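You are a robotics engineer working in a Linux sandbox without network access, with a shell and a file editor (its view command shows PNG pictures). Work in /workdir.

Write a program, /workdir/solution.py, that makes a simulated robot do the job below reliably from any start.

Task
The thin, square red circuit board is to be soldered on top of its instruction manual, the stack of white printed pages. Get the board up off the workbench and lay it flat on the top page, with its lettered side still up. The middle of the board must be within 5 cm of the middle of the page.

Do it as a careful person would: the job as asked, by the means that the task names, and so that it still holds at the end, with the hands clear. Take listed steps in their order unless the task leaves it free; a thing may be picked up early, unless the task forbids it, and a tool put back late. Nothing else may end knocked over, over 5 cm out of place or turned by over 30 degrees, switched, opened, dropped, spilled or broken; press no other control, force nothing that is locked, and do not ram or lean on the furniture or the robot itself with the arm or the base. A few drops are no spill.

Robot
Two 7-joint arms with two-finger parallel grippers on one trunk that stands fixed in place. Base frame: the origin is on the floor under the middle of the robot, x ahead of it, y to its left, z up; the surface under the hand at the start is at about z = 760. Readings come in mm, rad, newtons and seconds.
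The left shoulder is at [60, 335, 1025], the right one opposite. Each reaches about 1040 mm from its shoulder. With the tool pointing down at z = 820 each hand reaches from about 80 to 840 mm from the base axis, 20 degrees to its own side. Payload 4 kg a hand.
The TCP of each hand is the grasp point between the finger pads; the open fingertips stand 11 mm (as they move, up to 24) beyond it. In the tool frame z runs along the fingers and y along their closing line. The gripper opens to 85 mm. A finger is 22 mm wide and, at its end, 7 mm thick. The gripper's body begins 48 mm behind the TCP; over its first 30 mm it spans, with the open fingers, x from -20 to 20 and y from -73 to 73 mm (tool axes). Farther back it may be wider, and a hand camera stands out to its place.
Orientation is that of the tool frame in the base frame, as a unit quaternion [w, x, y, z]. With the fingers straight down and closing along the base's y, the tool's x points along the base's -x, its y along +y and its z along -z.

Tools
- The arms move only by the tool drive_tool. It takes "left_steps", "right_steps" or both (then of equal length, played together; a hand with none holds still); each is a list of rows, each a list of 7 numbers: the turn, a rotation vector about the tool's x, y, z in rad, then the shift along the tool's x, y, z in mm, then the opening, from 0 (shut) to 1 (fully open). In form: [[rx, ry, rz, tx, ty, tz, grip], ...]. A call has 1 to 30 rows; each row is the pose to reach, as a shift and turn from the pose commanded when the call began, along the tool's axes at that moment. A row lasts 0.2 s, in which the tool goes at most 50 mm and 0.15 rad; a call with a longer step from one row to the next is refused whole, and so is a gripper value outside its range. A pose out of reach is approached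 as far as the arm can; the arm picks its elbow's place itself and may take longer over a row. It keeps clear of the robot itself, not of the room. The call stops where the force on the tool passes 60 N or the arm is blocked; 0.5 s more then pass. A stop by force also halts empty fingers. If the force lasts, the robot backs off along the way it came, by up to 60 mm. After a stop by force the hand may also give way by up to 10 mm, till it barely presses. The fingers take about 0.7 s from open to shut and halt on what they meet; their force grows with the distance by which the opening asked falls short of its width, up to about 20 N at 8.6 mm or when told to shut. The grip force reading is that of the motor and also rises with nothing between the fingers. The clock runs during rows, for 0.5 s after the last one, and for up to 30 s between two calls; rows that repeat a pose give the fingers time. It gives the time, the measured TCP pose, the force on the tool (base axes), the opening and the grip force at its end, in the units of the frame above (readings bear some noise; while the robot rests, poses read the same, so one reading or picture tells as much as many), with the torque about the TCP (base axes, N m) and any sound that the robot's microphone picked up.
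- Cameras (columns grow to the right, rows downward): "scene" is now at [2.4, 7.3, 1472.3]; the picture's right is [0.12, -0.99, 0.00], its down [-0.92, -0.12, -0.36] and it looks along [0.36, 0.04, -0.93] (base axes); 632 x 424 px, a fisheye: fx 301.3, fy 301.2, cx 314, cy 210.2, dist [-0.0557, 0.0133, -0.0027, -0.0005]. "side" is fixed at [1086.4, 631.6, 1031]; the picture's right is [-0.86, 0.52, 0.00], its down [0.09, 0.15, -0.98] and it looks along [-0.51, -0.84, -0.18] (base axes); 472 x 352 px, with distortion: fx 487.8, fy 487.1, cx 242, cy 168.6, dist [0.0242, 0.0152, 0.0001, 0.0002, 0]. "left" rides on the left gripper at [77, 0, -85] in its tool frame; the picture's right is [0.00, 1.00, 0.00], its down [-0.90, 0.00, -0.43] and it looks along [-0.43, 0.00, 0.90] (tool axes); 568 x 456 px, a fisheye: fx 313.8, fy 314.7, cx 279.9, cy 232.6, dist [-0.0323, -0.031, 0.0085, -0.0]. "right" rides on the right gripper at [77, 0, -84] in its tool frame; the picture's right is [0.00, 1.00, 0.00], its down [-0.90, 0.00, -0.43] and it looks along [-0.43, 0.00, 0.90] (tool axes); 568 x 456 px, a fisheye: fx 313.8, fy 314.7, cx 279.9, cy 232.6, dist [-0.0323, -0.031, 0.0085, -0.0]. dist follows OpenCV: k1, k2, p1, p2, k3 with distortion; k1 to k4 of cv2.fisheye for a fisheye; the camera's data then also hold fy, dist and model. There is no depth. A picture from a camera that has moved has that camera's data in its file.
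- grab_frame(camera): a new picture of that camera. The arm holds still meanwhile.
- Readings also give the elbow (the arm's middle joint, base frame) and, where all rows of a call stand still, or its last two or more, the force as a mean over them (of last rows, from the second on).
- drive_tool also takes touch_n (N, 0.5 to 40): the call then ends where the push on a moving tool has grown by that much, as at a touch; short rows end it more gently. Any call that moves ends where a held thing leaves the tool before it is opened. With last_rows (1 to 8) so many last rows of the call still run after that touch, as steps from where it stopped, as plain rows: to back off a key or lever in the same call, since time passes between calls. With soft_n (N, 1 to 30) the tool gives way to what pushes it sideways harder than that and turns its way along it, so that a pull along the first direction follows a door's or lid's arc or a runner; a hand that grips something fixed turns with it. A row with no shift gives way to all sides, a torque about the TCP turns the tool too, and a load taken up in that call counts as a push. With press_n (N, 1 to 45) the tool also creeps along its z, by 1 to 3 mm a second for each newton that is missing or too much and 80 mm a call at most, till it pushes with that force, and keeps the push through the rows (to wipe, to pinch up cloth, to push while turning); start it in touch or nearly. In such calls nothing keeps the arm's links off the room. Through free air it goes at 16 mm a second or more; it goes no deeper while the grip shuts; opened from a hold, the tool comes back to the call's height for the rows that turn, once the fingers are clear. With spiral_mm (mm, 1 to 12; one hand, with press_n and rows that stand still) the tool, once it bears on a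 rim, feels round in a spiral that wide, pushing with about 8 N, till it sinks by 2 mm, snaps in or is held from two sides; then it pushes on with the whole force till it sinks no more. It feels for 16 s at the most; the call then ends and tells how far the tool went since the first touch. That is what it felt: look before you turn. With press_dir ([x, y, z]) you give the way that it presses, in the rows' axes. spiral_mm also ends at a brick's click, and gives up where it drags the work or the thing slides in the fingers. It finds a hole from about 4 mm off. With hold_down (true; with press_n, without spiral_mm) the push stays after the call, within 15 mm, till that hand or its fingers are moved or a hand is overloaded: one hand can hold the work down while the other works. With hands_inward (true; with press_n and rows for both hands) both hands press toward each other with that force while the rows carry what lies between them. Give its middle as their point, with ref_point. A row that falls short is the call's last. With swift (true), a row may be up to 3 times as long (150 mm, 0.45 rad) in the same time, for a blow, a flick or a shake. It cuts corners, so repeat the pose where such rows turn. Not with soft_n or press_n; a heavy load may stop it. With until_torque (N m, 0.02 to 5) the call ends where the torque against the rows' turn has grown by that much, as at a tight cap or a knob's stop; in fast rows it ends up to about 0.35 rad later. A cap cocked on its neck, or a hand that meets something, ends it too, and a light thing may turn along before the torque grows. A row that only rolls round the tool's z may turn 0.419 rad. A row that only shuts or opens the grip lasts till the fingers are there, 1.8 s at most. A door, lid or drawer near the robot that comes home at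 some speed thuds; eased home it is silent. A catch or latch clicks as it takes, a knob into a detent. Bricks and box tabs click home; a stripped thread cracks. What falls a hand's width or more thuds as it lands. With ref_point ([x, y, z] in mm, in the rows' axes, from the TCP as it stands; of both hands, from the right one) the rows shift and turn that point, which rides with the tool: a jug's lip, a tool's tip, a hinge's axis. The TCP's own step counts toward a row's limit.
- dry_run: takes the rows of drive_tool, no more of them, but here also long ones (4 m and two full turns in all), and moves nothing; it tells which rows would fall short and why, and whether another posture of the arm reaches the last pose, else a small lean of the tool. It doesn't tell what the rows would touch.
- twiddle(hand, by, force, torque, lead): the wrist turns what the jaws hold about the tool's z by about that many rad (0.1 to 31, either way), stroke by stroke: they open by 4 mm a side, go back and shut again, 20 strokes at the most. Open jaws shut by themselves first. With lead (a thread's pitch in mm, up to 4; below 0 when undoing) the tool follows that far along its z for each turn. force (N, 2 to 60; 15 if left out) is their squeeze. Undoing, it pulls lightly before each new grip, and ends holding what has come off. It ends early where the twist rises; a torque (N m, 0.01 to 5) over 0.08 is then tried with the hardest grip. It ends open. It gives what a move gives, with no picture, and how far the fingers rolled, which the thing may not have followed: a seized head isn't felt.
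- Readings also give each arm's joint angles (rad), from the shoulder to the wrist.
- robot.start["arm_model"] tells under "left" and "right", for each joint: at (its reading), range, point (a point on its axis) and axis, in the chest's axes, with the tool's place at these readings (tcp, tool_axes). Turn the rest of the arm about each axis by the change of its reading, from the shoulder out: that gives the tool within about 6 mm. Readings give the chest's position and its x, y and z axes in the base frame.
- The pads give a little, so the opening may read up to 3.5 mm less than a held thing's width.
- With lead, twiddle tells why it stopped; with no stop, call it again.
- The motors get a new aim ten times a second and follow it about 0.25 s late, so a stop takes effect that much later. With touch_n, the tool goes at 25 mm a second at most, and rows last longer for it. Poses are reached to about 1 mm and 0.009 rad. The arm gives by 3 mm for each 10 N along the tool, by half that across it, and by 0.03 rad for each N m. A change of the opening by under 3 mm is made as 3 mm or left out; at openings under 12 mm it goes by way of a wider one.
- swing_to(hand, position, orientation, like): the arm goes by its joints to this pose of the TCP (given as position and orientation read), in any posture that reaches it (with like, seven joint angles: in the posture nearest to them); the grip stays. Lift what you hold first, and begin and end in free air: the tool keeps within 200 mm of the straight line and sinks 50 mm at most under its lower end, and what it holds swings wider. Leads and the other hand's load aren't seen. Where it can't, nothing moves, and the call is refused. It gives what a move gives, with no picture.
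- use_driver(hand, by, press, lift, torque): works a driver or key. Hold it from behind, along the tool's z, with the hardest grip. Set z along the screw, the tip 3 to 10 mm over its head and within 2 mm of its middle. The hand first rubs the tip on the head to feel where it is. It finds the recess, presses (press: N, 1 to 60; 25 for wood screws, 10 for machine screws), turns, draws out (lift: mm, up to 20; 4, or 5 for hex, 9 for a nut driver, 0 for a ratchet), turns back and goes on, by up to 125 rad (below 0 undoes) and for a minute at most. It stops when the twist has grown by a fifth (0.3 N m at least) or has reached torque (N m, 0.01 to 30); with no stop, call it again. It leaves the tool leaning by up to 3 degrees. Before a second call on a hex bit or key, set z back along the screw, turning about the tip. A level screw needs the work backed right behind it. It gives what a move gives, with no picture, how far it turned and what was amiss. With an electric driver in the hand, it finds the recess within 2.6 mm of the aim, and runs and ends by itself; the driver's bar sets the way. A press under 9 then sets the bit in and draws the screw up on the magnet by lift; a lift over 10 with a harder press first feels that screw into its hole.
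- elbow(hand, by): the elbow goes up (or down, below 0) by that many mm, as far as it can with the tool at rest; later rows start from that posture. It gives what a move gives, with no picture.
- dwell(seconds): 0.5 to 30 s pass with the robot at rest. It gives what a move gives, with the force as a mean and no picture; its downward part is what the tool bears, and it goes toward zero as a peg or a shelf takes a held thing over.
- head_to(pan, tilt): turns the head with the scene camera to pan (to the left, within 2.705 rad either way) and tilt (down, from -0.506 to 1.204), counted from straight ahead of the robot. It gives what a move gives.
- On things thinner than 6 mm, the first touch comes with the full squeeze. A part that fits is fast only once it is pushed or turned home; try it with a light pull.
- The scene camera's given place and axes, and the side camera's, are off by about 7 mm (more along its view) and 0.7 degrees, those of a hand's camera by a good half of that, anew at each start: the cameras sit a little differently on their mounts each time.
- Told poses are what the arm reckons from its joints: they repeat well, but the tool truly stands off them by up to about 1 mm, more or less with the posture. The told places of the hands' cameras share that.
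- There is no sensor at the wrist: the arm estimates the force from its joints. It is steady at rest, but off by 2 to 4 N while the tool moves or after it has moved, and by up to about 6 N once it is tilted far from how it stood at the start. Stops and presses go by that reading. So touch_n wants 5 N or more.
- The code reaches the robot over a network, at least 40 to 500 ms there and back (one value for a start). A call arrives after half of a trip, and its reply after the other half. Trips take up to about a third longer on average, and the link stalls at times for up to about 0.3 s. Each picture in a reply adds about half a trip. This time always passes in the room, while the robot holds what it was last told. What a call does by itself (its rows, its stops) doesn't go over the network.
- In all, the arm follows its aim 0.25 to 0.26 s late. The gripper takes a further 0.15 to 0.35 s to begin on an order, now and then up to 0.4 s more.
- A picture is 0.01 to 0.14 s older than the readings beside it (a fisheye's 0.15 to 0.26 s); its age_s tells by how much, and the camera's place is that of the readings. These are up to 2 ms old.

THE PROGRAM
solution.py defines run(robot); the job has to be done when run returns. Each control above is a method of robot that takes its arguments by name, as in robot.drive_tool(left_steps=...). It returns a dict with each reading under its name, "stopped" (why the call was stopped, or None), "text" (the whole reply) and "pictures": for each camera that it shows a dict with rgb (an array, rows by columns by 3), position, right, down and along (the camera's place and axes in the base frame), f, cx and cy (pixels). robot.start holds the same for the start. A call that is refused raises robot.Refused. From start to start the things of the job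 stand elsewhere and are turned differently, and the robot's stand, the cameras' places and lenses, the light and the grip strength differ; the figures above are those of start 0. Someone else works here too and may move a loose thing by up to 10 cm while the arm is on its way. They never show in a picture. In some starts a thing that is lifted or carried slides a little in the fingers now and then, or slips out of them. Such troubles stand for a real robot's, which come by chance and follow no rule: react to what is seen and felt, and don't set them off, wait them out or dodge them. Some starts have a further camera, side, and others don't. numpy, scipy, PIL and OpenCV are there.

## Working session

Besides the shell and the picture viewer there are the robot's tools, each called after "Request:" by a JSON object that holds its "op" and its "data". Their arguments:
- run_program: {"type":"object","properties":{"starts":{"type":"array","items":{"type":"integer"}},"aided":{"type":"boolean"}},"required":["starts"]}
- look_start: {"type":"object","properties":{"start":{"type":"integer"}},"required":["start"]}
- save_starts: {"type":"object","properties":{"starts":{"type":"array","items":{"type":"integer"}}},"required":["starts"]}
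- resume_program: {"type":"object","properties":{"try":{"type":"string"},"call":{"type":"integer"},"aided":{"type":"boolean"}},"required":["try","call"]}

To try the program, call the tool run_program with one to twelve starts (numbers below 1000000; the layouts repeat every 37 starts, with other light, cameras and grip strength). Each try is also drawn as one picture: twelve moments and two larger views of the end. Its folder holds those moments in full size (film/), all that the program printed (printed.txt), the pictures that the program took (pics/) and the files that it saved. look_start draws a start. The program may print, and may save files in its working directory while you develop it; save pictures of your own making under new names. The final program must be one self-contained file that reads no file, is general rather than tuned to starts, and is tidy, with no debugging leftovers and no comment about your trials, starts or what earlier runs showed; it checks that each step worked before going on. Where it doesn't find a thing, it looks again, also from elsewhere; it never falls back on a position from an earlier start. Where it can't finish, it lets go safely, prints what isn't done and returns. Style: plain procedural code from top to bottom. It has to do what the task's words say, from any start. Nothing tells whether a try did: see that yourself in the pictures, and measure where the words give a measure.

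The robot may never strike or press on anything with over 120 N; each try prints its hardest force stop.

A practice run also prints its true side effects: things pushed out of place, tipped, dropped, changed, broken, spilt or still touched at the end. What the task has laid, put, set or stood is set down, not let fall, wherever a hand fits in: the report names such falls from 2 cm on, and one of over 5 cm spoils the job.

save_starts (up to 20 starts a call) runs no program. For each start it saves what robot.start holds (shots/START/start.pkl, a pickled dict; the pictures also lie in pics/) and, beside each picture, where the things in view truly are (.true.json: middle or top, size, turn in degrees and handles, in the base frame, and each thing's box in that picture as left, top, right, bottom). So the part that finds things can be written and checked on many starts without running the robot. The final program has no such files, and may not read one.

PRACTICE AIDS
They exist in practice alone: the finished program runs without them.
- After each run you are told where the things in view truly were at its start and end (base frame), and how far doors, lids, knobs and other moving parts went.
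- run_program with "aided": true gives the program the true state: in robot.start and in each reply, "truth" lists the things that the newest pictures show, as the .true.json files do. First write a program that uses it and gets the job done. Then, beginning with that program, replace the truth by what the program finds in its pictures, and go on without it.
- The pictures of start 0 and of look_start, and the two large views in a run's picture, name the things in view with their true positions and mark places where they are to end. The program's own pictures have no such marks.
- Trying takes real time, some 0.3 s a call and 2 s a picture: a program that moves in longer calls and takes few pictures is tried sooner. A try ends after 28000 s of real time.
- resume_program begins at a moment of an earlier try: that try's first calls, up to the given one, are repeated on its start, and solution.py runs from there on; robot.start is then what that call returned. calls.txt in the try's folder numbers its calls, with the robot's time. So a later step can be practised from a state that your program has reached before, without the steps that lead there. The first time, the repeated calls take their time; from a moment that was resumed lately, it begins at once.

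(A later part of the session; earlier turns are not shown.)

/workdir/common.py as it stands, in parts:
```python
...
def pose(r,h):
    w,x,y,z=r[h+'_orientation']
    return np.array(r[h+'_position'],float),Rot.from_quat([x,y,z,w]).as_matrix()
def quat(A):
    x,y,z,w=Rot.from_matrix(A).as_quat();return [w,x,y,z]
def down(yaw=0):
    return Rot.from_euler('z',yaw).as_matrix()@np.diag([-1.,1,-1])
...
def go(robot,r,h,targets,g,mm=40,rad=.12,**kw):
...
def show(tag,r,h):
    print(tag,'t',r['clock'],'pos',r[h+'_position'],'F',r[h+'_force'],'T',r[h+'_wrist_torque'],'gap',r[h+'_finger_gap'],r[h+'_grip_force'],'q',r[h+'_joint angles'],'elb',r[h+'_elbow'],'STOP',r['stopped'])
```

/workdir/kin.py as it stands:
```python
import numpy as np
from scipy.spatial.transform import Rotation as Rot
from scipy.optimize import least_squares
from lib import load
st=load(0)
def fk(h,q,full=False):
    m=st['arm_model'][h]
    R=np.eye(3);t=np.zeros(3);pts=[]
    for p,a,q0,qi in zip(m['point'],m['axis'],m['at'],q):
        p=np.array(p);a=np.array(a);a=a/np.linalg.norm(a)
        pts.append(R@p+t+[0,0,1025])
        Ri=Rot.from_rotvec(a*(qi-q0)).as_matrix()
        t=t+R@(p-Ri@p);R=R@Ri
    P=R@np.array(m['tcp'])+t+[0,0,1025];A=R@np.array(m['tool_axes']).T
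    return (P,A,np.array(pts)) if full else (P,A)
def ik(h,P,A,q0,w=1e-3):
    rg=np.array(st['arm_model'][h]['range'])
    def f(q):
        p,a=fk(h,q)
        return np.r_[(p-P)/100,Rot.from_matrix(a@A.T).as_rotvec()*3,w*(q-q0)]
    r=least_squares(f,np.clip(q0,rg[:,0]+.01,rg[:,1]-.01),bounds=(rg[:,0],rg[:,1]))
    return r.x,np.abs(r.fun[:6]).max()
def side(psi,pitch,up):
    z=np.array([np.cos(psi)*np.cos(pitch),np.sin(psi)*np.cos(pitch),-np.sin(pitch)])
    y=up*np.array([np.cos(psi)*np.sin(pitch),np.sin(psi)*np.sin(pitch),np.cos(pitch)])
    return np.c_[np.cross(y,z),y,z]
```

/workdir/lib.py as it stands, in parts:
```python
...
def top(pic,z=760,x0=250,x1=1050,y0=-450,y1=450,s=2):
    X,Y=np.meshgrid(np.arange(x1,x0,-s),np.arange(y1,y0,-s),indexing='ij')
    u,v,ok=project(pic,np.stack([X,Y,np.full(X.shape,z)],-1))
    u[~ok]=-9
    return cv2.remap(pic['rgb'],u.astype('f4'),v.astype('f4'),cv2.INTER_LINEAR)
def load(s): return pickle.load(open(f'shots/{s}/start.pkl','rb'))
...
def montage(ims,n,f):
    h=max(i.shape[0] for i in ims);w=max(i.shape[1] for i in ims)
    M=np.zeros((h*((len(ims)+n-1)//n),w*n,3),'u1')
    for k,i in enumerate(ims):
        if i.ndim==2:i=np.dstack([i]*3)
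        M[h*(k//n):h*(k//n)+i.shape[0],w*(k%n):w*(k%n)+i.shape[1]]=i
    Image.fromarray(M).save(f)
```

```bash
cd /workdir; cut -c1-260 runs/003_start0/printed.txt | head -52 | sed 's/(1 is at the shoulder)//; s/hand would fall short//; s/ rad about the base axes//'; ls runs/003_start0 runs/003_start0/*/
```

```text
dict_keys(['stopped', 'text', 'left ', 'pictures'])
left 295 30 0 left : row 1, 2, 3 (row 1: joint 4 at its end ; short by 161.0 mm and 0.908 rad; no clear posture reaches the last pose from here; it does with the tool turned by [0.14, 0.227, 0.0] rad about the base ax
left 295 30 100 left : row 1, 2, 3 (row 1: joint 4 at its end ; short by 157.0 mm and 0.925 rad; no clear posture reaches the last pose from here; it does with the tool turned by [0.192, 0.314, 0.367] rad about the ba
left 295 30 200 left : row 1, 2, 3 (row 1: joint 4 at its end ; short by 165.0 mm and 0.925 rad; no clear posture reaches the last pose from here)
left 295 30 300 left : row 1, 2, 3 (row 1: joint 4 at its end ; short by 181.0 mm and 0.908 rad; no clear posture reaches the last pose from here; it does with the tool turned by [0.192, 0.314, -0.367] rad about the b
left 295 45 0 left : row 1, 2, 3 (row 1: joint 4 at its end ; short by 143.0 mm and 0.803 rad; no clear posture reaches the last pose from here; it does with the tool turned by [0.0, 0.0, -0.524] rad about the base ax
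left 295 45 100 left : row 1, 2, 3 (row 1: joint 4 at its end ; short by 139.0 mm and 0.803 rad; no clear posture reaches the last pose from here; it does with the tool turned by [0.0, 0.0, -0.524] rad about the base 
left 295 45 200 left : row 1, 2, 3 (row 1: joint 4 at its end ; short by 143.0 mm and 0.785 rad; no clear posture reaches the last pose from here; it does with the tool turned by [0.0, 0.0, -0.524] rad about the base 
left 295 45 300 left : row 1, 2, 3 (row 1: joint 4 at its end ; short by 140.0 mm and 0.663 rad; no clear posture reaches the last pose from here; it does with the tool turned by [0.192, 0.192, 0.0] rad about the base
left 295 60 0 left : row 1, 2, 3 (row 1: joint 4 at its end ; short by 118.0 mm and 0.646 rad; no clear posture reaches the last pose from here; it does with the tool turned by [0.0, 0.0, -0.262] rad about the base ax
left 295 60 100 left : row 1, 2, 3 (row 1: joint 4 at its end ; short by 110.0 mm and 0.628 rad; no clear posture reaches the last pose from here; it does with the tool turned by [0.0, 0.0, -0.262] rad about the base 
left 295 60 200 left : row 1, 2, 3 (row 1: joint 4 at its end ; short by 98.0 mm and 0.524 rad; no clear posture reaches the last pose from here; it does with the tool turned by [0.0, 0.0, -0.262] rad about the base a
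left 295 60 300 left : row 2, 3 (row 2: joint 2, 7 at its end ; short by 47.0 mm and 0.0 rad; no clear posture reaches the last pose from here; it does with the tool turned by [-0.157, -0.087, -0.192] rad about the ba
left 395 30 0 left : row 1, 2, 3 (row 1: joint 4 at its end ; short by 105.0 mm and 0.803 rad; no clear posture reaches the last pose from here; it does with the tool turned by [0.087, 0.157, -0.192] rad about the bas
left 395 30 100 left : row 1, 2, 3 (row 1: joint 4 at its end ; short by 97.0 mm and 0.82 rad; no clear posture reaches the last pose from here; it does with the tool turned by [0.087, 0.157, 0.192] rad about the base
left 395 30 200 left : row 1, 2, 3 (row 1: joint 4 at its end ; short by 106.0 mm and 0.82 rad; no clear posture reaches the last pose from here; it does with the tool turned by [0.087, 0.157, -0.192] rad about the ba
left 395 30 300 left : row 1, 2, 3 (row 1: joint 4 at its end ; short by 122.0 mm and 0.768 rad; no clear posture reaches the last pose from here; it does with the tool turned by [0.0, 0.0, -0.262] rad about the base 
left 395 45 0 left : row 1, 2, 3 (row 1: joint 4 at its end ; short by 87.0 mm and 0.681 rad; no clear posture reaches the last pose from here; it does with the tool turned by [-0.122, -0.122, -0.192] rad about the ba
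left 395 45 100 left : row 1, 2, 3 (row 1: joint 4 at its end ; short by 80.0 mm and 0.663 rad; no clear posture reaches the last pose from here; it does with the tool turned by [-0.122, -0.122, -0.192] rad about the 
left 395 45 200 left : row 1, 2, 3 (row 1: joint 4 at its end ; short by 82.0 mm and 0.611 rad; no clear posture reaches the last pose from here; it does with the tool turned by [-0.122, -0.122, -0.192] rad about the 
left 395 45 300 left : row 2, 3 (row 2: joint 2, 7 at its end ; short by 39.0 mm and 0.0 rad; another posture of the arm reaches the last pose)
left 395 60 0 left : row 1, 2, 3 (row 1: joint 4, 7 at its end ; short by 58.0 mm and 0.454 rad; another posture of the arm reaches the last pose)
left 395 60 100 left : row 1, 2, 3 (row 1: joint 4 at its end ; short by 46.0 mm and 0.384 rad; another posture of the arm reaches the last pose)
left 395 60 200 left : row 2, 3 (row 2: joint 2, 7 at its end ; short by 32.0 mm and 0.017 rad; another posture of the arm reaches the last pose)
left 395 60 300 left : row 2, 3 (row 2: joint 2, 7 at its end ; short by 42.0 mm and 0.017 rad; another posture of the arm reaches the last pose)
right 295 30 0 right : row 1, 2, 3 (row 1: joint 4 at its end ; short by 169.0 mm and 0.908 rad; no clear posture reaches the last pose from here; it does with the tool turned by [-0.14, 0.227, 0.0] rad about the base
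right 295 30 100 right : row 1, 2, 3 (row 1: joint 4 at its end ; short by 156.0 mm and 0.925 rad; no clear posture reaches the last pose from here; it does with the tool turned by [-0.192, 0.314, -0.367] rad about th
right 295 30 200 right : row 1, 2, 3 (row 1: joint 4 at its end ; short by 154.0 mm and 0.925 rad; no clear posture reaches the last pose from here)
right 295 30 300 right : row 1, 2, 3 (row 1: joint 4 at its end ; short by 160.0 mm and 0.873 rad; no clear posture reaches the last pose from here; it does with the tool turned by [-0.192, 0.314, 0.367] rad about the
right 295 45 0 right : row 1, 2, 3 (row 1: joint 4 at its end ; short by 149.0 mm and 0.803 rad; no clear posture reaches the last pose from here; it does with the tool turned by [0.0, 0.0, 0.524] rad about the base a
right 295 45 100 right : row 1, 2, 3 (row 1: joint 4 at its end ; short by 136.0 mm and 0.803 rad; no clear posture reaches the last pose from here; it does with the tool turned by [0.0, 0.0, 0.524] rad about the base
right 295 45 200 right : row 1, 2, 3 (row 1: joint 4 at its end ; short by 130.0 mm and 0.75 rad; no clear posture reaches the last pose from here; it does with the tool turned by [-0.262, 0.262, 0.367] rad about the 
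right 295 45 300 right : row 1, 2, 3 (row 1: joint 4 at its end ; short by 111.0 mm and 0.576 rad; no clear posture reaches the last pose from here; it does with the tool turned by [-0.192, 0.192, 0.0] rad about the b
right 295 60 0 right : row 1, 2, 3 (row 1: joint 4 at its end ; short by 122.0 mm and 0.663 rad; no clear posture reaches the last pose from here; it does with the tool turned by [-0.157, 0.087, 0.192] rad about the b
right 295 60 100 right : row 1, 2, 3 (row 1: joint 4 at its end ; short by 106.0 mm and 0.628 rad; no clear posture reaches the last pose from here; it does with the tool turned by [-0.157, 0.087, 0.192] rad about the
right 295 60 200 right : row 1, 2, 3 (row 1: joint 4 at its end ; short by 83.0 mm and 0.471 rad; no clear posture reaches the last pose from here; it does with the tool turned by [-0.227, 0.122, 0.0] rad about the ba
right 295 60 300 right : row 2, 3 (row 2: joint 2, 7 at its end ; short by 48.0 mm and 0.0 rad; no clear posture reaches the last pose from here; it does with the tool turned by [-0.227, 0.122, 0.0] rad about the base
right 395 30 0 right : row 1, 2, 3 (row 1: joint 4 at its end ; short by 116.0 mm and 0.82 rad; no clear posture reaches the last pose from here; it does with the tool turned by [-0.14, 0.227, 0.0] rad about the base 
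right 395 30 100 right : row 1, 2, 3 (row 1: joint 4 at its end ; short by 99.0 mm and 0.838 rad; no clear posture reaches the last pose from here; it does with the tool turned by [-0.087, 0.157, -0.192] rad about the
right 395 30 200 right : row 1, 2, 3 (row 1: joint 4 at its end ; short by 97.0 mm and 0.803 rad; no clear posture reaches the last pose from here; it does with the tool turned by [-0.087, 0.157, 0.192] rad about the 
right 395 30 300 right : row 1, 2, 3 (row 1: joint 4 at its end ; short by 103.0 mm and 0.733 rad; no clear posture reaches the last pose from here; it does with the tool turned by [-0.087, 0.157, 0.192] rad about the
right 395 45 0 right : row 1, 2, 3 (row 1: joint 4 at its end ; short by 96.0 mm and 0.681 rad; no clear posture reaches the last pose from here; it does with the tool turned by [-0.192, 0.192, 0.0] rad about the base
right 395 45 100 right : row 1, 2, 3 (row 1: joint 4 at its end ; short by 80.0 mm and 0.663 rad; no clear posture reaches the last pose from here; it does with the tool turned by [-0.14, 0.122, 0.192] rad about the b
right 395 45 200 right : row 1, 2, 3 (row 1: joint 4 at its end ; short by 71.0 mm and 0.576 rad; no clear posture reaches the last pose from here; it does with the tool turned by [-0.192, 0.192, 0.0] rad about the ba
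right 395 45 300 right : row 2, 3 (row 2: joint 2, 7 at its end ; short by 39.0 mm and 0.017 rad; another posture of the arm reaches the last pose)
right 395 60 0 right : row 1, 2, 3 (row 1: joint 4 at its end ; short by 65.0 mm and 0.471 rad; another posture of the arm reaches the last pose)
right 395 60 100 right : row 1, 2, 3 (row 1: joint 4 at its end ; short by 44.0 mm and 0.367 rad; another posture of the arm reaches the last pose)
right 395 60 200 right : row 2, 3 (row 2: joint 2, 7 at its end ; short by 32.0 mm and 0.017 rad; another posture of the arm reaches the last pose)
right 395 60 300 right : row 2, 3 (row 2: joint 2, 7 at its end ; short by 42.0 mm and 0.017 rad; another posture of the arm reaches the last pose)
clock: 11.3
left_position: [400.1, 200.5, 949.7]
left_orientation: [0.001, 0.0, 1.0, 0.0]
runs/003_start0:
calls.txt
film
film.png
pics
printed.txt
solution.py

runs/003_start0/film/:
00_0s.png
01_0s.png
02_5s.png
03_5s.png
04_5s.png
05_5s.png
06_11s.png
07_11s.png
08_11s.png
09_11s.png
10_11s.png
11_11s.png

runs/003_start0/pics/:
000_left.json
000_left.png
000_right.json
000_right.png
000_scene.json
000_scene.png
000_side.json
000_side.png
```

View /workdir/runs/003_start0/film.png

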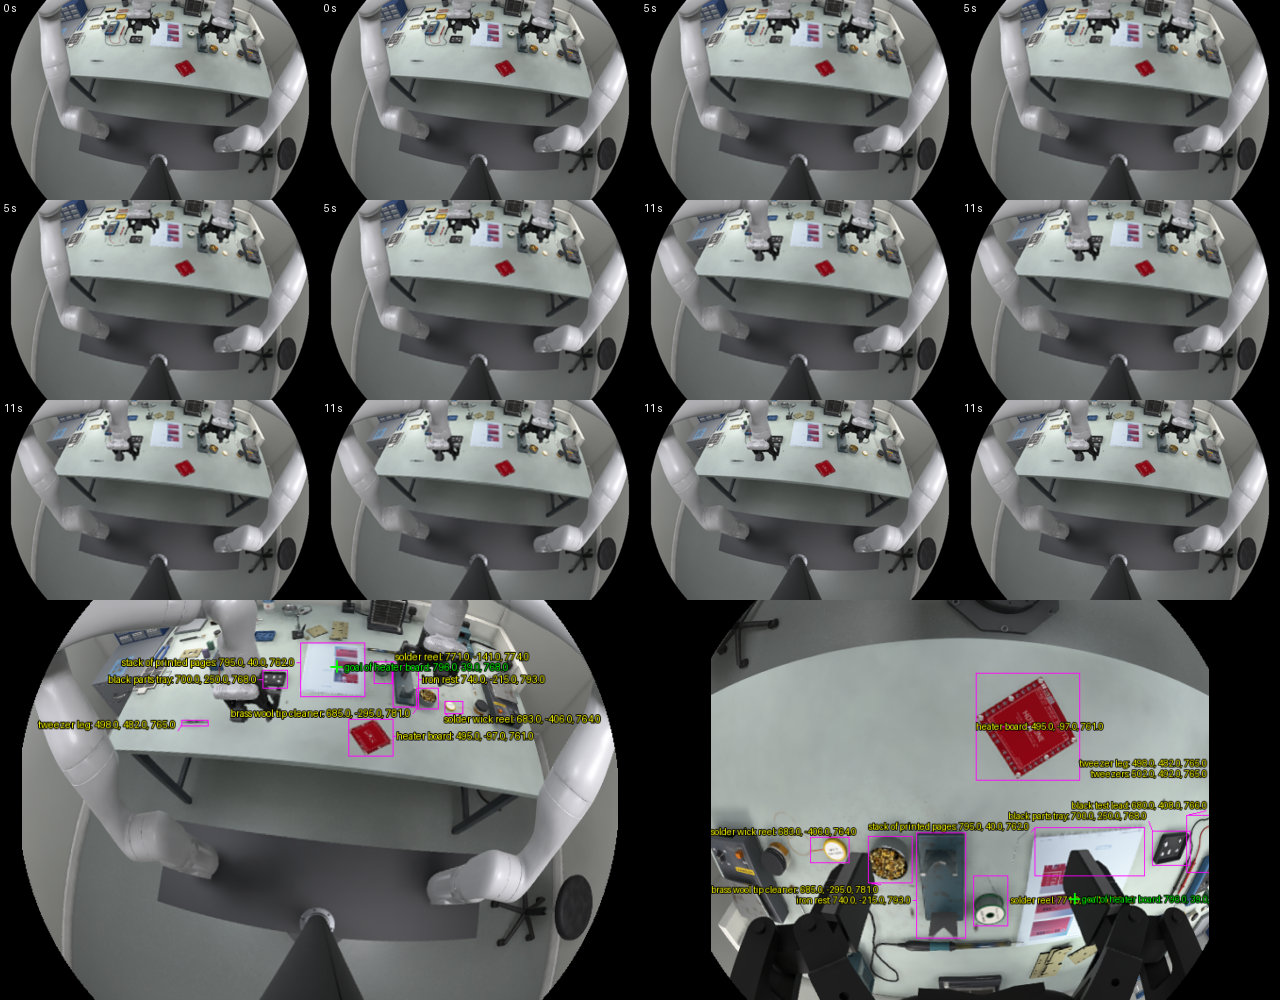

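```bash
cd /workdir; cat > reach.py <<'E'
import numpy as np
def segd(a,b,c,d):
    t=np.linspace(0,1,15)[:,None]
    P=a+(b-a)*t;Q=c+(d-c)*t
    return np.linalg.norm(P[:,None]-Q[None],axis=2).min()
S=np.array([60,335,1025.])
def best(P,psi,edge,pitch=0):
    z=np.array([np.cos(psi)*np.cos(pitch),np.sin(psi)*np.cos(pitch),-np.sin(pitch)]);W=P-310*z
    d=np.linalg.norm(W-S);u=(W-S)/d
    if d>730 or d<243:return -99,None
    a=(420.8**2-314.4**2+d*d)/(2*d);r=np.sqrt(max(420.8**2-a*a,0))
    e1=np.array([0,0,1.])-u[2]*u;e1/=np.linalg.norm(e1);e2=np.cross(u,e1)
    j4=np.degrees(np.pi-np.arccos((420.8**2+314.4**2-d*d)/2/420.8/314.4))
    out=[]
    B0,B1=np.array([60,330,741.]),np.array([60,330,1000.])
    P0,P1=np.array([0,0,500.]),np.array([0,0,1400.])
    for ph in np.radians(np.arange(-120,121,10)):
        E=S+a*u+r*(np.cos(ph)*e1+np.sin(ph)*e2)
        f=(W-E)/314.4
        j6=np.degrees(np.arccos(f@z));j2=np.degrees(np.arccos((E-S)[2]/420.8))
        cl=min(segd(E,W,B0,B1)-90,segd(W,P,B0,B1)-90,segd(S,E,P0,P1)-85,segd(E,W,P0,P1)-80,segd(W,P,P0,P1)-80, E[2]-760-55 if E[0]>edge-60 else 999)
        out.append((min(117-j6,126-j2,145-j4,cl/3),np.degrees(ph),E.round(),round(j2),round(j4),round(j6),round(cl)))
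    b=max(out,key=lambda o:o[0]);return b[0],b
if __name__=='__main__':
  for edge in (328,428):
    print('edge',edge); ps=range(-70,71,10)
    print('y/psi',*[f'{p:4d}' for p in ps])
    for y in range(-400,601,50):
        row=[]
        for p in ps:
            psi=np.radians(p);P=np.array([edge-30,y,761.]);z=np.array([np.cos(psi),np.sin(psi),0])
            row.append(min(best(P,psi,edge)[0],best(P-50*z,psi,edge)[0]))
        print(f'{y:5d}',*[f'{m:4.0f}' if m>0 else '   .' for m in row])
E
python3 reach.py
```

```text
edge 328
y/psi  -70  -60  -50  -40  -30  -20  -10    0   10   20   30   40   50   60   70
 -400   32   22   20   17   18   13    .    .    .    .    .    .    .    .    .
 -350   27   15    7   13   15   14    9    .    .    .    .    .    .    .    .
 -300   25   13    .    .   10   17   15    4    .    .    .    .    .    .    .
 -250   23   13    .    .    .   11   19   15    .    .    .    .    .    .    .
 -200   19   10    2    .    .    2   14   20   14    .    .    .    .    .    .
 -150   15    7    4    .    .    .    4   15   19   12    .    .    .    .    .
 -100   11    4    9    8    .    .    .    5   14   17    9    .    .    .    .
  -50    9    .    5   12    9    .    .    .    5   13   13    3    .    .    .
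    0    8    .    .    5   13    7    .    .    .    5   10   10    .    .    .
   50    9    .    .    .    9   15    7    .    .    .    8    7    7    .    .
  100   10    0    .    .    .   10   15    7    .    .    .    8    8    5    4
  150   13    8    .    .    .    .   11   16    5    .    .    .   10   10    9
  200   17   12    3    .    .    .    .   11   16    2    .    .    7   17   17
  250   21   16   12    1    .    .    .    .   10   16    .    .    .   18   21
  300   27   22   17   12    1    .    .    .    .    7   14    .    .   13   25
  350   34   28   23   18   13    3    .    .    .    .    4   13    7   15   30
  400   38   36   30   24   19   14    7    .    .    .    .    3   14   18   24
  450   32   37   37   31   25   19   14   10    .    .    .    .    5   13   18
  500   23   32   37   39   32   26   19   14    9    .    .    .    .   10   14
  550   14   24   32   37   40   33   26   19   13    9    .    .    .    2   11
  600    4   15   25   33   39   41   33   25   19   13    8    .    .    .   10
edge 428
y/psi  -70  -60  -50  -40  -30  -20  -10    0   10   20   30   40   50   60   70
 -400   39   34   30   27   23   20    .    .    .    .    .    .    .    .    .
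 -350   36   30   25   23   20   17   14    .    .    .    .    .    .    .    .
 -300   34   26   20   20   18   14   13   10    .    .    .    .    .    .    .
 -250   31   25   15   13   10   15   12    9    5    .    .    .    .    .    .
 -200   28   23   13   11    3    6   11   13    5    3    .    .    .    .    .
 -150   23   20   10    5    4    .    6    9   11    5    0    .    .    .    .
 -100   20   16   10    4    3    .    .    9    9    9    3    .    .    .    .
  -50   18   13    8    6    9    1    .    .   10    9    6    3    .    .    .
    0   18   12    9    2    5    9    .    .    .    9    9    6    4    .    .
   50   19   12    6    .    4    8    7    .    .    5   10   11    9    7    .
  100   21   13    8    .    .    6   12    8    .    .   11   15   15   12    8
  150   23   16   10    .    .    .    8   11    5    .    4   19   17   17   15
  200   26   19   13    8    .    .    .   10   15    6    3   15   20   20   19
  250   30   23   17   11    3    .    .    .   10   13   10   15   24   26   25
  300   36   28   22   15   10    .    .    .    .   11   16   20   28   31   32
  350   40   35   27   20   14    9    .    .    .    2   12   17   24   31   37
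  400   37   41   34   26   20   14    9    .    .    .    6   13   19   25   33
  450   32   38   41   33   26   19   13    8    .    .    .    9   14   21   28
  500   26   34   39   41   33   25   19   13    6    .    .    .   11   17   24
  550   16   27   35   39   41   33   25   18   11    2    .    .    9   14   21
  600    4   19   30   35   39   40   32   24   16   10    1    .    6   12   19
```

```bash
cd /workdir; cat > plan1.py <<'E'
from kin import *
import reach
np.set_printoptions(precision=2,suppress=True,linewidth=200)
rng=np.random.default_rng(0)
rg=np.array(st['arm_model']['left']['range'])
for edge in (328,):
  for y,psi in ((350,-55),(380,-50)):
    P=np.array([edge-25,y+40,761.]);A=side(np.radians(psi),0,-1)
    sols=[]
    for k in range(150):
        q,e=ik('left',P,A,rng.uniform(rg[:,0],rg[:,1]),1e-4)
        if e<1e-3 and q[1]>0:
            pts=fk('left',q,True)[2]
            sols.append((min((q-rg[:,0]).min(),(rg[:,1]-q).min()),q,pts[3],pts[5]))
    sols.sort(key=lambda s:s[2][0])
    print(edge,y,psi)
    for s in sols[::2]: print('  %.2f'%s[0],*s[1:])
for P,psi,pi in (([500,140,800],-55,25),([500,140,800],-70,25),([560,140,800],-55,25),([650,50,800],-55,25),([650,50,800],-40,25),([800,-60,800],-40,25),([800,-60,780],-40,50),([650,50,780],-40,50)):
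    print(P,psi,pi,reach.best(np.array(P,float),np.radians(psi),328,np.radians(pi))[1])
E
python3 plan1.py
python3 -c "
from lib import *
ims=[top(load(s)['pictures']['scene'],z,-800,1400,-1500,1500,5) for s in (0,12) for z in (0,760)]
montage(ims,2,'t.png')
"
```

```text
328 350 -55
  0.10 [-2.26  2.09 -1.07  1.95 -2.57 -1.08  0.23] [-181.31  606.88  819.5 ] [125.51 643.55 761.28]
  0.00 [-2.32  2.2  -1.16  1.95 -2.45 -1.16  0.09] [-180.91  576.31  783.26] [125.48 643.53 761.28]
  0.22 [-2.19  1.98 -0.97  1.95 -2.73 -1.    0.41] [-172.11  641.2   862.56] [125.55 643.58 761.26]
  0.13 [-2.11  1.87 -0.85  1.95 -2.93 -0.94  0.62] [-152.25  673.16  905.46] [125.59 643.61 761.23]
  0.00 [-2.05  1.81 -0.78  1.95 -3.05 -0.93  0.76] [-135.06  690.73  930.61] [125.62 643.62 761.21]
  0.43 [-1.7   1.57 -0.38  1.96  2.63 -1.06  1.42] [  -1.88  746.18 1029.54] [125.68 643.67 761.04]
  0.56 [-1.59  1.53 -0.25  1.97 -0.65  1.15 -1.57] [  45.2   750.   1045.77] [125.22 643.35 761.  ]
  0.56 [-1.54  1.51 -0.19  1.97  2.44 -1.19  1.63] [  67.42  749.89 1051.14] [125.69 643.67 760.98]
  0.56 [-1.47  1.5  -0.12  1.97  2.38 -1.25  1.71] [  95.68  748.1  1056.03] [125.69 643.67 760.96]
  0.56 [-1.38  1.49 -0.01  1.97 -0.83  1.34 -1.34] [ 135.72  742.47 1059.29] [125.23 643.35 761.07]
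  0.55 [-1.26  1.49  0.12  1.98 -0.91  1.46 -1.24] [ 181.89  731.4  1057.59] [125.23 643.36 761.09]
  0.44 [-1.13  1.51  0.26  1.98  2.16 -1.6   2.  ] [ 232.97  712.87 1048.23] [125.67 643.66 760.88]
  0.29 [-1.01  1.55  0.4   1.99 -1.04  1.75 -1.05] [ 279.34  689.03 1031.41] [125.25 643.37 761.14]
  0.23 [-0.96  1.57  0.45  1.99 -1.05  1.81 -1.01] [ 295.48  678.72 1023.16] [125.26 643.37 761.15]
  0.09 [-0.86  1.62  0.57  1.99 -1.09  1.95 -0.93] [330.48 651.32 999.28] [125.27 643.38 761.17]
  0.00 [-0.79  1.66  0.64  1.99 -1.11  2.04 -0.88] [348.84 632.98 982.04] [125.27 643.38 761.18]
328 380 -50
  0.01 [-2.37  2.19 -1.18  1.92 -2.47 -1.16  0.1 ] [-195.29  564.02  785.82] [104.06 657.09 761.28]
  0.00 [-2.38  2.2  -1.18  1.92 -2.46 -1.17  0.09] [-194.91  562.3   783.75] [104.06 657.09 761.28]
  0.15 [-2.19  1.89 -0.89  1.93 -2.9  -0.96  0.58] [-179.3   651.74  897.24] [104.15 657.17 761.24]
  0.35 [-2.15  1.84 -0.84  1.93  0.15  0.95 -2.47] [-169.49  665.45  915.89] [103.9  656.96 760.78]
  0.59 [-1.87  1.61 -0.49  1.93 -0.39  1.02 -1.88] [ -69.7   730.11 1012.71] [103.83 656.9  760.91]
  0.59 [-1.78  1.56 -0.39  1.94 -0.52  1.07 -1.74] [ -34.96  739.89 1030.63] [103.82 656.89 760.95]
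  0.59 [-1.74  1.54 -0.34  1.94 -0.57  1.11 -1.68] [ -16.49  743.55 1038.26] [103.82 656.89 760.97]
  0.53 [-1.7   1.53 -0.3   1.94  2.53 -1.14  1.51] [  -0.08  746.03 1044.05] [104.25 657.25 761.02]
  0.59 [-1.64  1.51 -0.23  1.94  2.46 -1.19  1.58] [  26.25  748.57 1051.6 ] [104.25 657.25 761.  ]
  0.59 [-1.62  1.51 -0.2   1.94 -0.7   1.21 -1.53] [  34.3   749.02 1053.51] [103.82 656.89 761.01]
  0.59 [-1.6   1.5  -0.18  1.94  2.42 -1.23  1.63] [  43.5   749.34 1055.43] [104.25 657.25 760.98]
  0.59 [-1.58  1.5  -0.16  1.94  2.4  -1.24  1.65] [  51.13  749.47 1056.86] [104.25 657.25 760.98]
  0.59 [-1.51  1.49 -0.08  1.94  2.34 -1.31  1.72] [  81.38  748.68 1060.94] [104.25 657.25 760.96]
  0.58 [-1.44  1.48  0.    1.95  2.29 -1.38  1.79] [ 110.7   746.01 1062.52] [104.25 657.25 760.94]
  0.35 [-1.15  1.52  0.33  1.96  2.12 -1.7   2.02] [ 226.51  715.93 1044.56] [104.23 657.24 760.88]
  0.17 [-1.01  1.58  0.49  1.96  2.06 -1.87  2.12] [ 279.83  688.76 1019.77] [104.22 657.23 760.85]
  0.00 [-0.89  1.64  0.63  1.96 -1.12  2.04 -0.93] [319.13 659.73 990.35] [103.86 656.93 761.17]
[500, 140, 800] -55 25 (np.float64(9.69492205603521), np.float64(-100.0), array([268., 673., 884.]), 110, 135, 40, 191)
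[500, 140, 800] -70 25 (np.float64(22.015444277024443), np.float64(-90.0), array([274., 690., 950.]), 100, 123, 22, 135)
[560, 140, 800] -55 25 (np.float64(20.194457027496497), np.float64(-90.0), array([304., 669., 949.]), 100, 125, 27, 134)
[650, 50, 800] -55 25 (np.float64(37.36421058204769), np.float64(-70.0), array([ 415.,  560., 1054.]), 86, 108, 18, 239)
[650, 50, 800] -40 25 (np.float64(29.063505880965508), np.float64(-80.0), array([ 429.,  536., 1005.]), 93, 116, 47, 190)
[800, -60, 800] -40 25 (np.float64(58.96442351951856), np.float64(0.0), array([ 419.,  188., 1189.]), 67, 78, 33, 249)
[800, -60, 780] -40 50 (np.float64(59.7295734505591), np.float64(0.0), array([ 411.,  176., 1194.]), 66, 58, 19, 245)
[650, 50, 780] -40 50 (np.float64(41.90223343867997), np.float64(-70.0), array([ 447.,  473., 1115.]), 78, 103, 45, 255)
```

View /workdir/t.png

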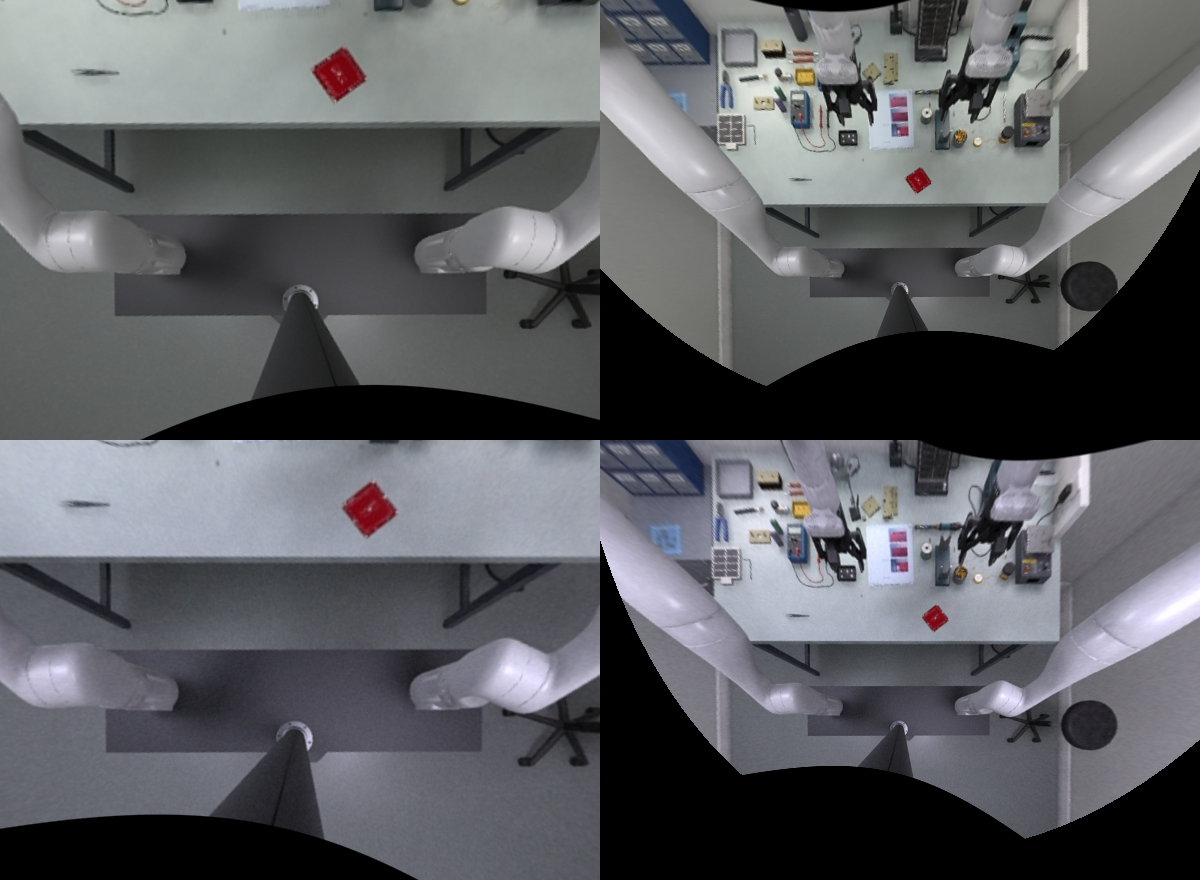

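```bash
cd /workdir; cat > plan2.py <<'E'
from kin import *
np.set_printoptions(precision=2,suppress=True,linewidth=200)
from common import down
for h,s,q0 in (('left',1,[-1.54,1.51,-0.19,1.97,-0.70,1.19,-1.51]),('right',-1,[1.54,1.51,-0.19,1.97,-0.70,1.19,-1.51]),('right',-1,[-1.54,1.51,-0.19,1.97,-0.70,1.19,-1.51])):
    q=np.array(q0)
    print(h,fk(h,q,True))
    for P,psi,pi in (([250,450,900],-50,0),([260,440,761],-50,0),([303,390,761],-50,0),([330,360,820],-50,25),([430,250,820],-52,25),([520,150,820],-55,25),([620,90,820],-55,25),([720,30,820],-50,25),([720,30,780],-50,50)):
        q,e=ik(h,np.array(P,float)*[1,s,1],side(np.radians(psi*s),np.radians(pi),-s),q,1e-2)
        pts=fk(h,q,True)[2]
        print(P,'%.3f'%e,q,pts[3],pts[5])
E
python3 plan2.py
```

```text
left (array([303.5 , 390.25, 761.33]), array([[-0.82, -0.  ,  0.57],
       [-0.57, -0.  , -0.82],
       [ 0.  , -1.  , -0.  ]]), array([[  60.  ,  330.  ,  896.6 ],
       [  54.6 ,  330.12, 1025.  ],
       [  54.74,  540.18, 1037.77],
       [  67.45,  749.85, 1051.77],
       [ 107.88,  679.1 ,  859.81],
       [ 125.3 ,  643.3 ,  761.65],
       [ 221.77,  506.5 ,  761.47]]))
[250, 450, 900] 0.000 [-1.7   1.12 -0.14  2.09 -0.63  1.45 -1.63] [   4.28  703.54 1210.51] [ 50.82 686.89 899.98]
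[260, 440, 761] 0.000 [-1.67  1.48 -0.12  1.9  -0.63  1.31 -1.53] [  11.8   746.19 1063.78] [ 60.82 676.89 761.01]
[303, 390, 761] 0.000 [-1.61  1.53 -0.19  2.02 -0.73  1.14 -1.45] [  37.81  749.81 1042.83] [103.82 626.89 761.03]
[330, 360, 820] 0.000 [-1.46  1.05 -0.31  2.43 -1.11  0.75 -1.4 ] [  94.25  691.58 1237.47] [149.47 574.67 950.84]
[430, 250, 820] 0.000 [-0.92  1.09 -0.39  2.49 -1.87  0.84 -1.05] [ 279.82  630.71 1220.74] [257.13 470.84 950.93]
[520, 150, 820] 0.000 [-0.57  1.08 -0.53  2.3  -2.18  0.79 -1.13] [ 369.33  533.58 1224.85] [358.91 379.57 950.91]
[620, 90, 820] 0.000 [-0.41  1.12 -0.63  1.99 -2.23  0.6  -1.31] [ 403.41  484.71 1212.64] [458.88 319.57 950.87]
[720, 30, 820] 0.000 [-0.21  1.17 -0.63  1.68 -2.37  0.47 -1.38] [ 436.    416.63 1192.91] [539.47 244.66 950.85]
[720, 30, 780] 0.000 [-0.08  1.11 -0.66  1.44 -2.47 -0.17 -1.42] [ 432.92  366.03 1216.6 ] [ 591.9   182.18 1017.11]
right (array([-179.21, -254.79,  761.3 ]), array([[ 0.78, -0.  , -0.62],
       [-0.62,  0.  , -0.78],
       [ 0.  ,  1.  , -0.  ]]), array([[  60.  , -330.  ,  896.6 ],
       [  65.39, -330.16, 1025.  ],
       [  78.25, -120.48, 1037.73],
       [  78.41,   89.57, 1051.7 ],
       [  33.78,   21.49,  859.8 ],
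       [  14.12,  -13.1 ,  761.62],
       [ -90.61, -143.82,  761.41]]))
[250, 450, 900] 1.055 [ 3.05  2.2  -1.05  2.25  0.64  1.35 -3.05] [-281.61 -291.51  782.13] [ -73.47 -526.13  803.44]
[260, 440, 761] 1.001 [ 3.05  2.2  -0.93  2.16  0.85  1.36 -3.05] [-281.42 -292.16  781.8 ] [ -70.74 -524.71  762.92]
[303, 390, 761] 0.963 [ 3.05  2.2  -0.78  2.26  0.94  1.21 -3.05] [-281.1  -292.94  781.26] [ -36.33 -489.32  762.59]
[330, 360, 820] 1.100 [ 3.05  2.2  -0.81  2.44  1.17  1.14 -3.05] [-281.18 -292.76  781.4 ] [ -22.37 -468.42  812.73]
[430, 250, 820] 1.424 [ 3.05  2.2  -0.29  2.53  1.52  0.8  -3.05] [-279.66 -294.64  779.09] [  23.08 -378.32  792.1 ]
[520, 150, 820] 0.569 [ 1.1   2.    1.4   2.39  3.05  2.04 -3.05] [241.67   3.62 843.59] [ 327.7  -293.25  900.91]
[620, 90, 820] 0.393 [ 0.9   1.97  1.53  2.04  3.05  2.04 -3.05] [307.46 -33.96 856.6 ] [ 441.92 -315.63  894.03]
[720, 30, 820] 0.508 [ 0.91  1.92  1.54  1.74  3.05  1.7  -3.05] [311.25 -26.94 875.81] [ 520.72 -261.32  877.84]
[720, 30, 780] 1.236 [ 0.89  2.08  1.67  1.69  3.05  1.67 -3.05] [299.48 -55.44 814.  ] [ 527.   -268.7   853.63]
right (array([ 303.38, -390.34,  761.3 ]), array([[-0.82,  0.  ,  0.58],
       [ 0.58, -0.  ,  0.82],
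       [ 0.  ,  1.  , -0.  ]]), array([[  60.  , -330.  ,  896.6 ],
       [  54.61, -330.17, 1025.  ],
       [  54.69, -540.24, 1037.73],
       [  67.45, -749.91, 1051.7 ],
       [ 107.8 , -679.21,  859.8 ],
       [ 125.3 , -643.48,  761.62],
       [ 221.79, -506.56,  761.41]]))
[250, 450, 900] 0.000 [-1.7   1.12 -0.14  2.09 -0.63  1.45 -1.63] [   4.34 -703.62 1210.47] [  50.95 -687.    900.02]
[260, 440, 761] 0.000 [-1.67  1.48 -0.12  1.9  -0.63  1.31 -1.53] [  11.88 -746.26 1063.74] [  60.95 -677.    761.05]
[303, 390, 761] 0.000 [-1.61  1.53 -0.19  2.02 -0.73  1.13 -1.45] [  37.91 -749.86 1042.78] [ 103.96 -627.01  761.06]
[330, 360, 820] 0.000 [-1.46  1.05 -0.31  2.43 -1.11  0.75 -1.4 ] [  94.39 -691.65 1237.42] [ 149.62 -574.78  950.86]
[430, 250, 820] 0.000 [-0.92  1.09 -0.39  2.49 -1.87  0.84 -1.05] [ 279.98 -630.65 1220.74] [ 257.28 -470.96  950.92]
[520, 150, 820] 0.000 [-0.56  1.08 -0.53  2.3  -2.18  0.79 -1.13] [ 369.43 -533.5  1224.86] [ 359.06 -379.68  950.91]
[620, 90, 820] 0.000 [-0.41  1.12 -0.63  1.99 -2.23  0.6  -1.31] [ 403.5  -484.61 1212.67] [ 459.03 -319.67  950.88]
[720, 30, 820] 0.000 [-0.21  1.17 -0.63  1.68 -2.37  0.47 -1.38] [ 436.07 -416.54 1192.93] [ 539.62 -244.77  950.87]
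[720, 30, 780] 0.000 [-0.08  1.11 -0.66  1.44 -2.47 -0.17 -1.42] [ 432.98 -365.93 1216.6 ] [ 592.05 -182.28 1017.13]
```

```bash
cd /workdir; cat common.py > solution.py; cat >> solution.py <<'E'
def tip(gap): return np.sqrt(57.5**2-(gap/2-5.65)**2)-33
def tr(robot,name,cam='scene'):
    r=robot.grab_frame(camera=cam)
    for t in r['truth']:
        if t['name']==name:
            print('   truth',name,t['centre'],t['yaw'],t['tilt']);return np.array(t['centre'],float),np.radians(t['yaw'])
def Rz(a): return Rot.from_euler('z',a).as_matrix()
def run(robot):
    r=robot.head_to(pan=0,tilt=0.95)
    print(r.keys())
    B,yaw=tr(robot,'heater board'); Pg,_=tr(robot,'stack of printed pages')
    edge=378
    h,s=('left',1) if B[1]>0 else ('right',-1)
    o='left' if h=='right' else 'right'
    psi=np.radians(-55*s)
    turn=(psi-yaw+np.pi/4)%(np.pi/2)-np.pi/4
    y0=s*np.radians(35)-turn
    g=40/85.3
    r=go(robot,r,h,[([B[0],B[1],920],down(y0))],g);show('hover',r,h)
    B,yaw=tr(robot,'heater board',h)
    r=go(robot,r,h,[([B[0]+10,B[1],760+tip(40)+15],down(y0))],g);show('low',r,h)
    B,yaw=tr(robot,'heater board',h)
    p,a=pose(r,h)
    r=go(robot,r,h,[(p-[0,0,25],a)],g,mm=2,touch_n=6);show('touch',r,h);print(r['text'])
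    p,a=pose(r,h)
    r=robot.dwell(seconds=0.5);show('dw',r,h)
    T=np.array([edge+12,s*360,761])
    off=Rz(turn)@(p-B)
    r=go(robot,r,h,[(np.r_[(T+off)[:2],p[2]],Rz(turn)@a)],g,mm=15,press_n=10);show('drag',r,h);print(r['text'])
    print('want',T,np.degrees(psi))
    B,yaw=tr(robot,'heater board',h)
    p,a=pose(r,h)
    r=go(robot,r,h,[(p+[0,0,10],a),(p+[0,0,130],a)],g);show('up',r,h)
    B,yaw=tr(robot,'heater board',h)
    A=side(psi,0,-s);z=A[:,2];lat=A[:,0]
    G=np.r_[B[:2],762]+lat*15-z*(50-28+tip(0))
    r=robot.swing_to(hand=h,position=list(G-60*z+[0,0,140]),orientation=quat(A),like=[-1.7,1.12,-0.14,2.09,-0.63,1.45,-1.63]);show('swing',r,h)
    r=go(robot,r,h,[(G-60*z,A)],g);show('pre',r,h)
    tr(robot,'heater board');robot.grab_frame(camera=h)
    r=go(robot,r,h,[(G,A)],g,mm=5,touch_n=6);show('in',r,h);print(G)
    r=go(robot,r,h,[(G,A)],0);show('shut',r,h)
    tr(robot,'heater board');robot.grab_frame(camera=h)
    L=50+22+tip(0)
    F=G+z*L
    def at(F,psi,pi):
        A=side(psi,np.radians(pi),-s);return F-A[:,2]*L,A
    F2=F+[0,0,15]
    r=go(robot,r,h,[at(F2,psi,0)]+[at(F2+[1.5*k,0,0],psi-s*np.radians(15)*k/25,k) for k in range(3,26,2)],0,mm=8);show('tilt',r,h)
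    tr(robot,'heater board')
    V=np.array([Pg[0]-230,Pg[1]+s*60,780])
    r=go(robot,r,h,[at(V,np.radians(-70*s),25)],0,mm=20);show('via',r,h)
    tr(robot,'heater board')
    A=side(psi,0,-s)
    F=np.r_[Pg[:2],780]+50*z+15*lat
    r=go(robot,r,h,[at(F,psi,25)],0,mm=20);show('over',r,h)
    tr(robot,'heater board')
    robot.grab_frame(camera='side')
    F[2]=767.5
    r=go(robot,r,h,[at(F,psi,25)],0,mm=2,touch_n=6);show('down',r,h)
    tr(robot,'heater board')
E
```

```text
(no output)
```

Request:
{"op": "run_program", "data": {"starts": [0], "aided": true}}

```text
start 0: the program ran to its end; ended at 44 s after 30 calls; force stops 3, the hardest at 65 N; side effects: none; picture: runs/004_start0/film.png
truly, at the start (base frame, mm): heater board middle [495.0, -97.0, 761.0], turned -145.0 degrees; stack of printed pages middle [795.0, 40.0, 762.0], turned -178.0 degrees; three-pin header middle [689.0, 225.0, 766.0], turned 31.0 degrees; two-pin header middle [714.0, 225.0, 766.0], turned -90.0 degrees; black parts tray middle [700.0, 250.0, 768.0], turned -90.0 degrees; two-pin header middle [686.0, 273.0, 766.0], turned -43.0 degrees; three-pin header middle [711.0, 247.0, 766.0], turned -6.0 degrees; brass wool tip cleaner middle [685.0, -295.0, 781.0], turned -90.0 degrees; two-pin header middle [711.0, 276.0, 766.0], turned -80.0 degrees; piece of solder wire middle [705.0, -95.0, 760.0], turned -2.0 degrees; iron rest middle [740.0, -215.0, 793.0], turned -90.0 degrees; solder wick reel middle [683.0, -406.0, 764.0], turned -80.0 degrees; instruction page middle [792.0, 39.0, 765.0], its own corners [[927.0, 152.0, 765.0], [648.0, 141.0, 765.0], [657.0, -75.0, 765.0], [936.0, -64.0, 765.0]], 100% lying open; instruction page middle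 [799.0, 37.0, 765.0], its own corners [[935.0, 150.0, 765.0], [655.0, 140.0, 765.0], [663.0, -75.0, 765.0], [942.0, -66.0, 765.0]], 100% lying open; solder reel middle [771.0, -141.0, 774.0], turned -168.0 degrees; black test lead middle [680.0, 408.0, 766.0]
truly, at the end (base frame, mm): heater board middle [511.0, -231.0, 761.0], turned -127.0 degrees; stack of printed pages middle [795.0, 40.0, 762.0], turned -178.0 degrees; instruction page middle [792.0, 39.0, 765.0], its own corners [[927.0, 152.0, 765.0], [648.0, 141.0, 765.0], [657.0, -75.0, 765.0], [936.0, -64.0, 765.0]], 100% lying open; instruction page middle [799.0, 37.0, 765.0], its own corners [[935.0, 150.0, 765.0], [655.0, 140.0, 765.0], [663.0, -75.0, 765.0], [942.0, -66.0, 765.0]], 100% lying open; piece of solder wire middle [705.0, -95.0, 760.0], turned -2.0 degrees; solder reel middle [771.0, -141.0, 774.0], turned -168.0 degrees; two-pin header middle [714.0, 225.0, 766.0], turned -90.0 degrees; near crocodile clip middle [912.0, 173.0, 844.0], turned to -0.0 degrees (shut -70.0, open 70.0); near clip jaw middle [916.0, 169.0, 855.0], turned to -0.0 degrees (shut 0.0, open 22.0); three-pin header middle [689.0, 225.0, 766.0], turned 31.0 degrees; near arm link middle [917.0, 185.0, 822.0], turned to -0.0 degrees (shut -60.0, open 60.0); scrap of plastic wrapper middle [945.0, 162.0, 762.0], turned -70.0 degrees; three-pin header middle [711.0, 247.0, 766.0], turned -6.0 degrees; iron rest middle [740.0, -215.0, 793.0], turned -90.0 degrees; black parts tray middle [700.0, 250.0, 768.0], turned -90.0 degrees; plywood end plate middle [1004.0, 36.0, 767.0], turned 180.0 degrees
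truly, parts that move: hot plate switch slides from 0 (shut) to 12 (open) mm: 0 at the start, 0 to 0 on the way, 0 at the end; near crocodile clip turns from -70 (shut) to 70 (open) degrees: -0 at the start, -0 to -0 on the way, -0 at the end; near clip jaw turns from 0 (shut) to 22 (open) degrees: -0 at the start, -0 to -0 on the way, -0 at the end; near arm link turns from -60 (shut) to 60 (open) degrees: -0 at the start, -0 to -0 on the way, -0 at the end
ter board [511.0, -231.0, 761.0] -127.0 0
swing t 27.2 pos [438.0, -309.4, 901.8] F [-3.3, 1.0, 2.6] T [-0.26, 0.53, -0.51] gap 40.5 0.1 q [-1.302, 1.258, -0.565, 2.238, -1.166, 0.963, -1.539] elb [160.0, -717.0, 1158.0] STOP None
pre t 28.8 pos [438.6, -308.3, 824.5] F [-2.7, 1.2, 2.1] T [-0.2, 0.24, -0.35] gap 40.5 0.2 q [-1.265, 1.419, -0.485, 2.142, -1.131, 0.925, -1.452] elb [179.0, -727.9, 1090.8] STOP stopped in row 4 (right hand): the force on the tool passed its limit at 65 N (the readings are from after the stop); the commanded pose is now the measured one
   truth heater board [511.0, -231.0, 761.0] -127.0 0
in t 30.6 pos [437.9, -308.9, 826.2] F [-3.1, 2.4, 2.2] T [-0.19, 0.22, -0.4] gap 40.5 0.5 q [-1.272, 1.442, -0.483, 2.131, -1.117, 0.946, -1.445] elb [177.0, -730.2, 1082.0] STOP stopped in row 2 (right hand): the force on the tool changed by as much as was asked; the commanded pose now lies on the row's line, as far along as the tool got
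[ 472.2  -260.26  762.  ]
shut t 31.7 pos [446.4, -301.9, 820.2] F [-1.7, 1.2, 2.3] T [-0.24, 0.19, -0.3] gap 9.7 0.0 q [-1.244, 1.41, -0.501, 2.161, -1.194, 0.88, -1.417] elb [186.9, -725.0, 1095.0] STOP stopped in row 3 (right hand): the force on the tool passed its limit at 60 N (the readings are from after the stop); the commanded pose is now the measured one
   truth heater board [511.0, -231.0, 761.0] -127.0 0
tilt t 34.2 pos [456.2, -289.0, 814.2] F [-3.9, 0.5, 2.3] T [-0.09, 0.14, -0.32] gap 0.4 0.0 q [-1.206, 1.405, -0.527, 2.18, -1.276, 0.82, -1.374] elb [201.9, -720.0, 1097.0] STOP stopped in row 6 (right hand): the force on the tool passed its limit at 60 N (the readings are from after the stop); the commanded pose is now the measured one
   truth heater board [511.0, -231.0, 761.0] -127.0 0
via t 37.5 pos [534.6, -100.8, 823.7] F [-2.4, 0.3, 1.9] T [-0.23, -0.04, -0.26] gap 0.0 0.0 q [-0.641, 1.204, -0.792, 2.049, -1.646, 0.424, -1.532] elb [369.9, -569.0, 1180.2] STOP None
   truth heater board [511.0, -231.0, 761.0] -127.0 0
over t 41.2 pos [761.3, 17.3, 821.1] F [-0.7, 0.6, 0.0] T [-0.27, 0.13, 0.03] gap 0.0 0.0 q [-0.197, 1.299, -0.808, 1.421, -2.004, 0.229, -1.616] elb [455.1, -416.0, 1141.8] STOP None
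   truth heater board [511.0, -231.0, 761.0] -127.0 0
down t 43.9 pos [761.8, 18.7, 807.8] F [-0.4, 1.5, 1.4] T [-0.3, 0.04, -0.02] gap 0.0 0.1 q [-0.197, 1.332, -0.813, 1.403, -1.97, 0.229, -1.618] elb [458.0, -416.9, 1129.1] STOP None
   truth heater board [511.0, -231.0, 761.0] -127.0 0
```

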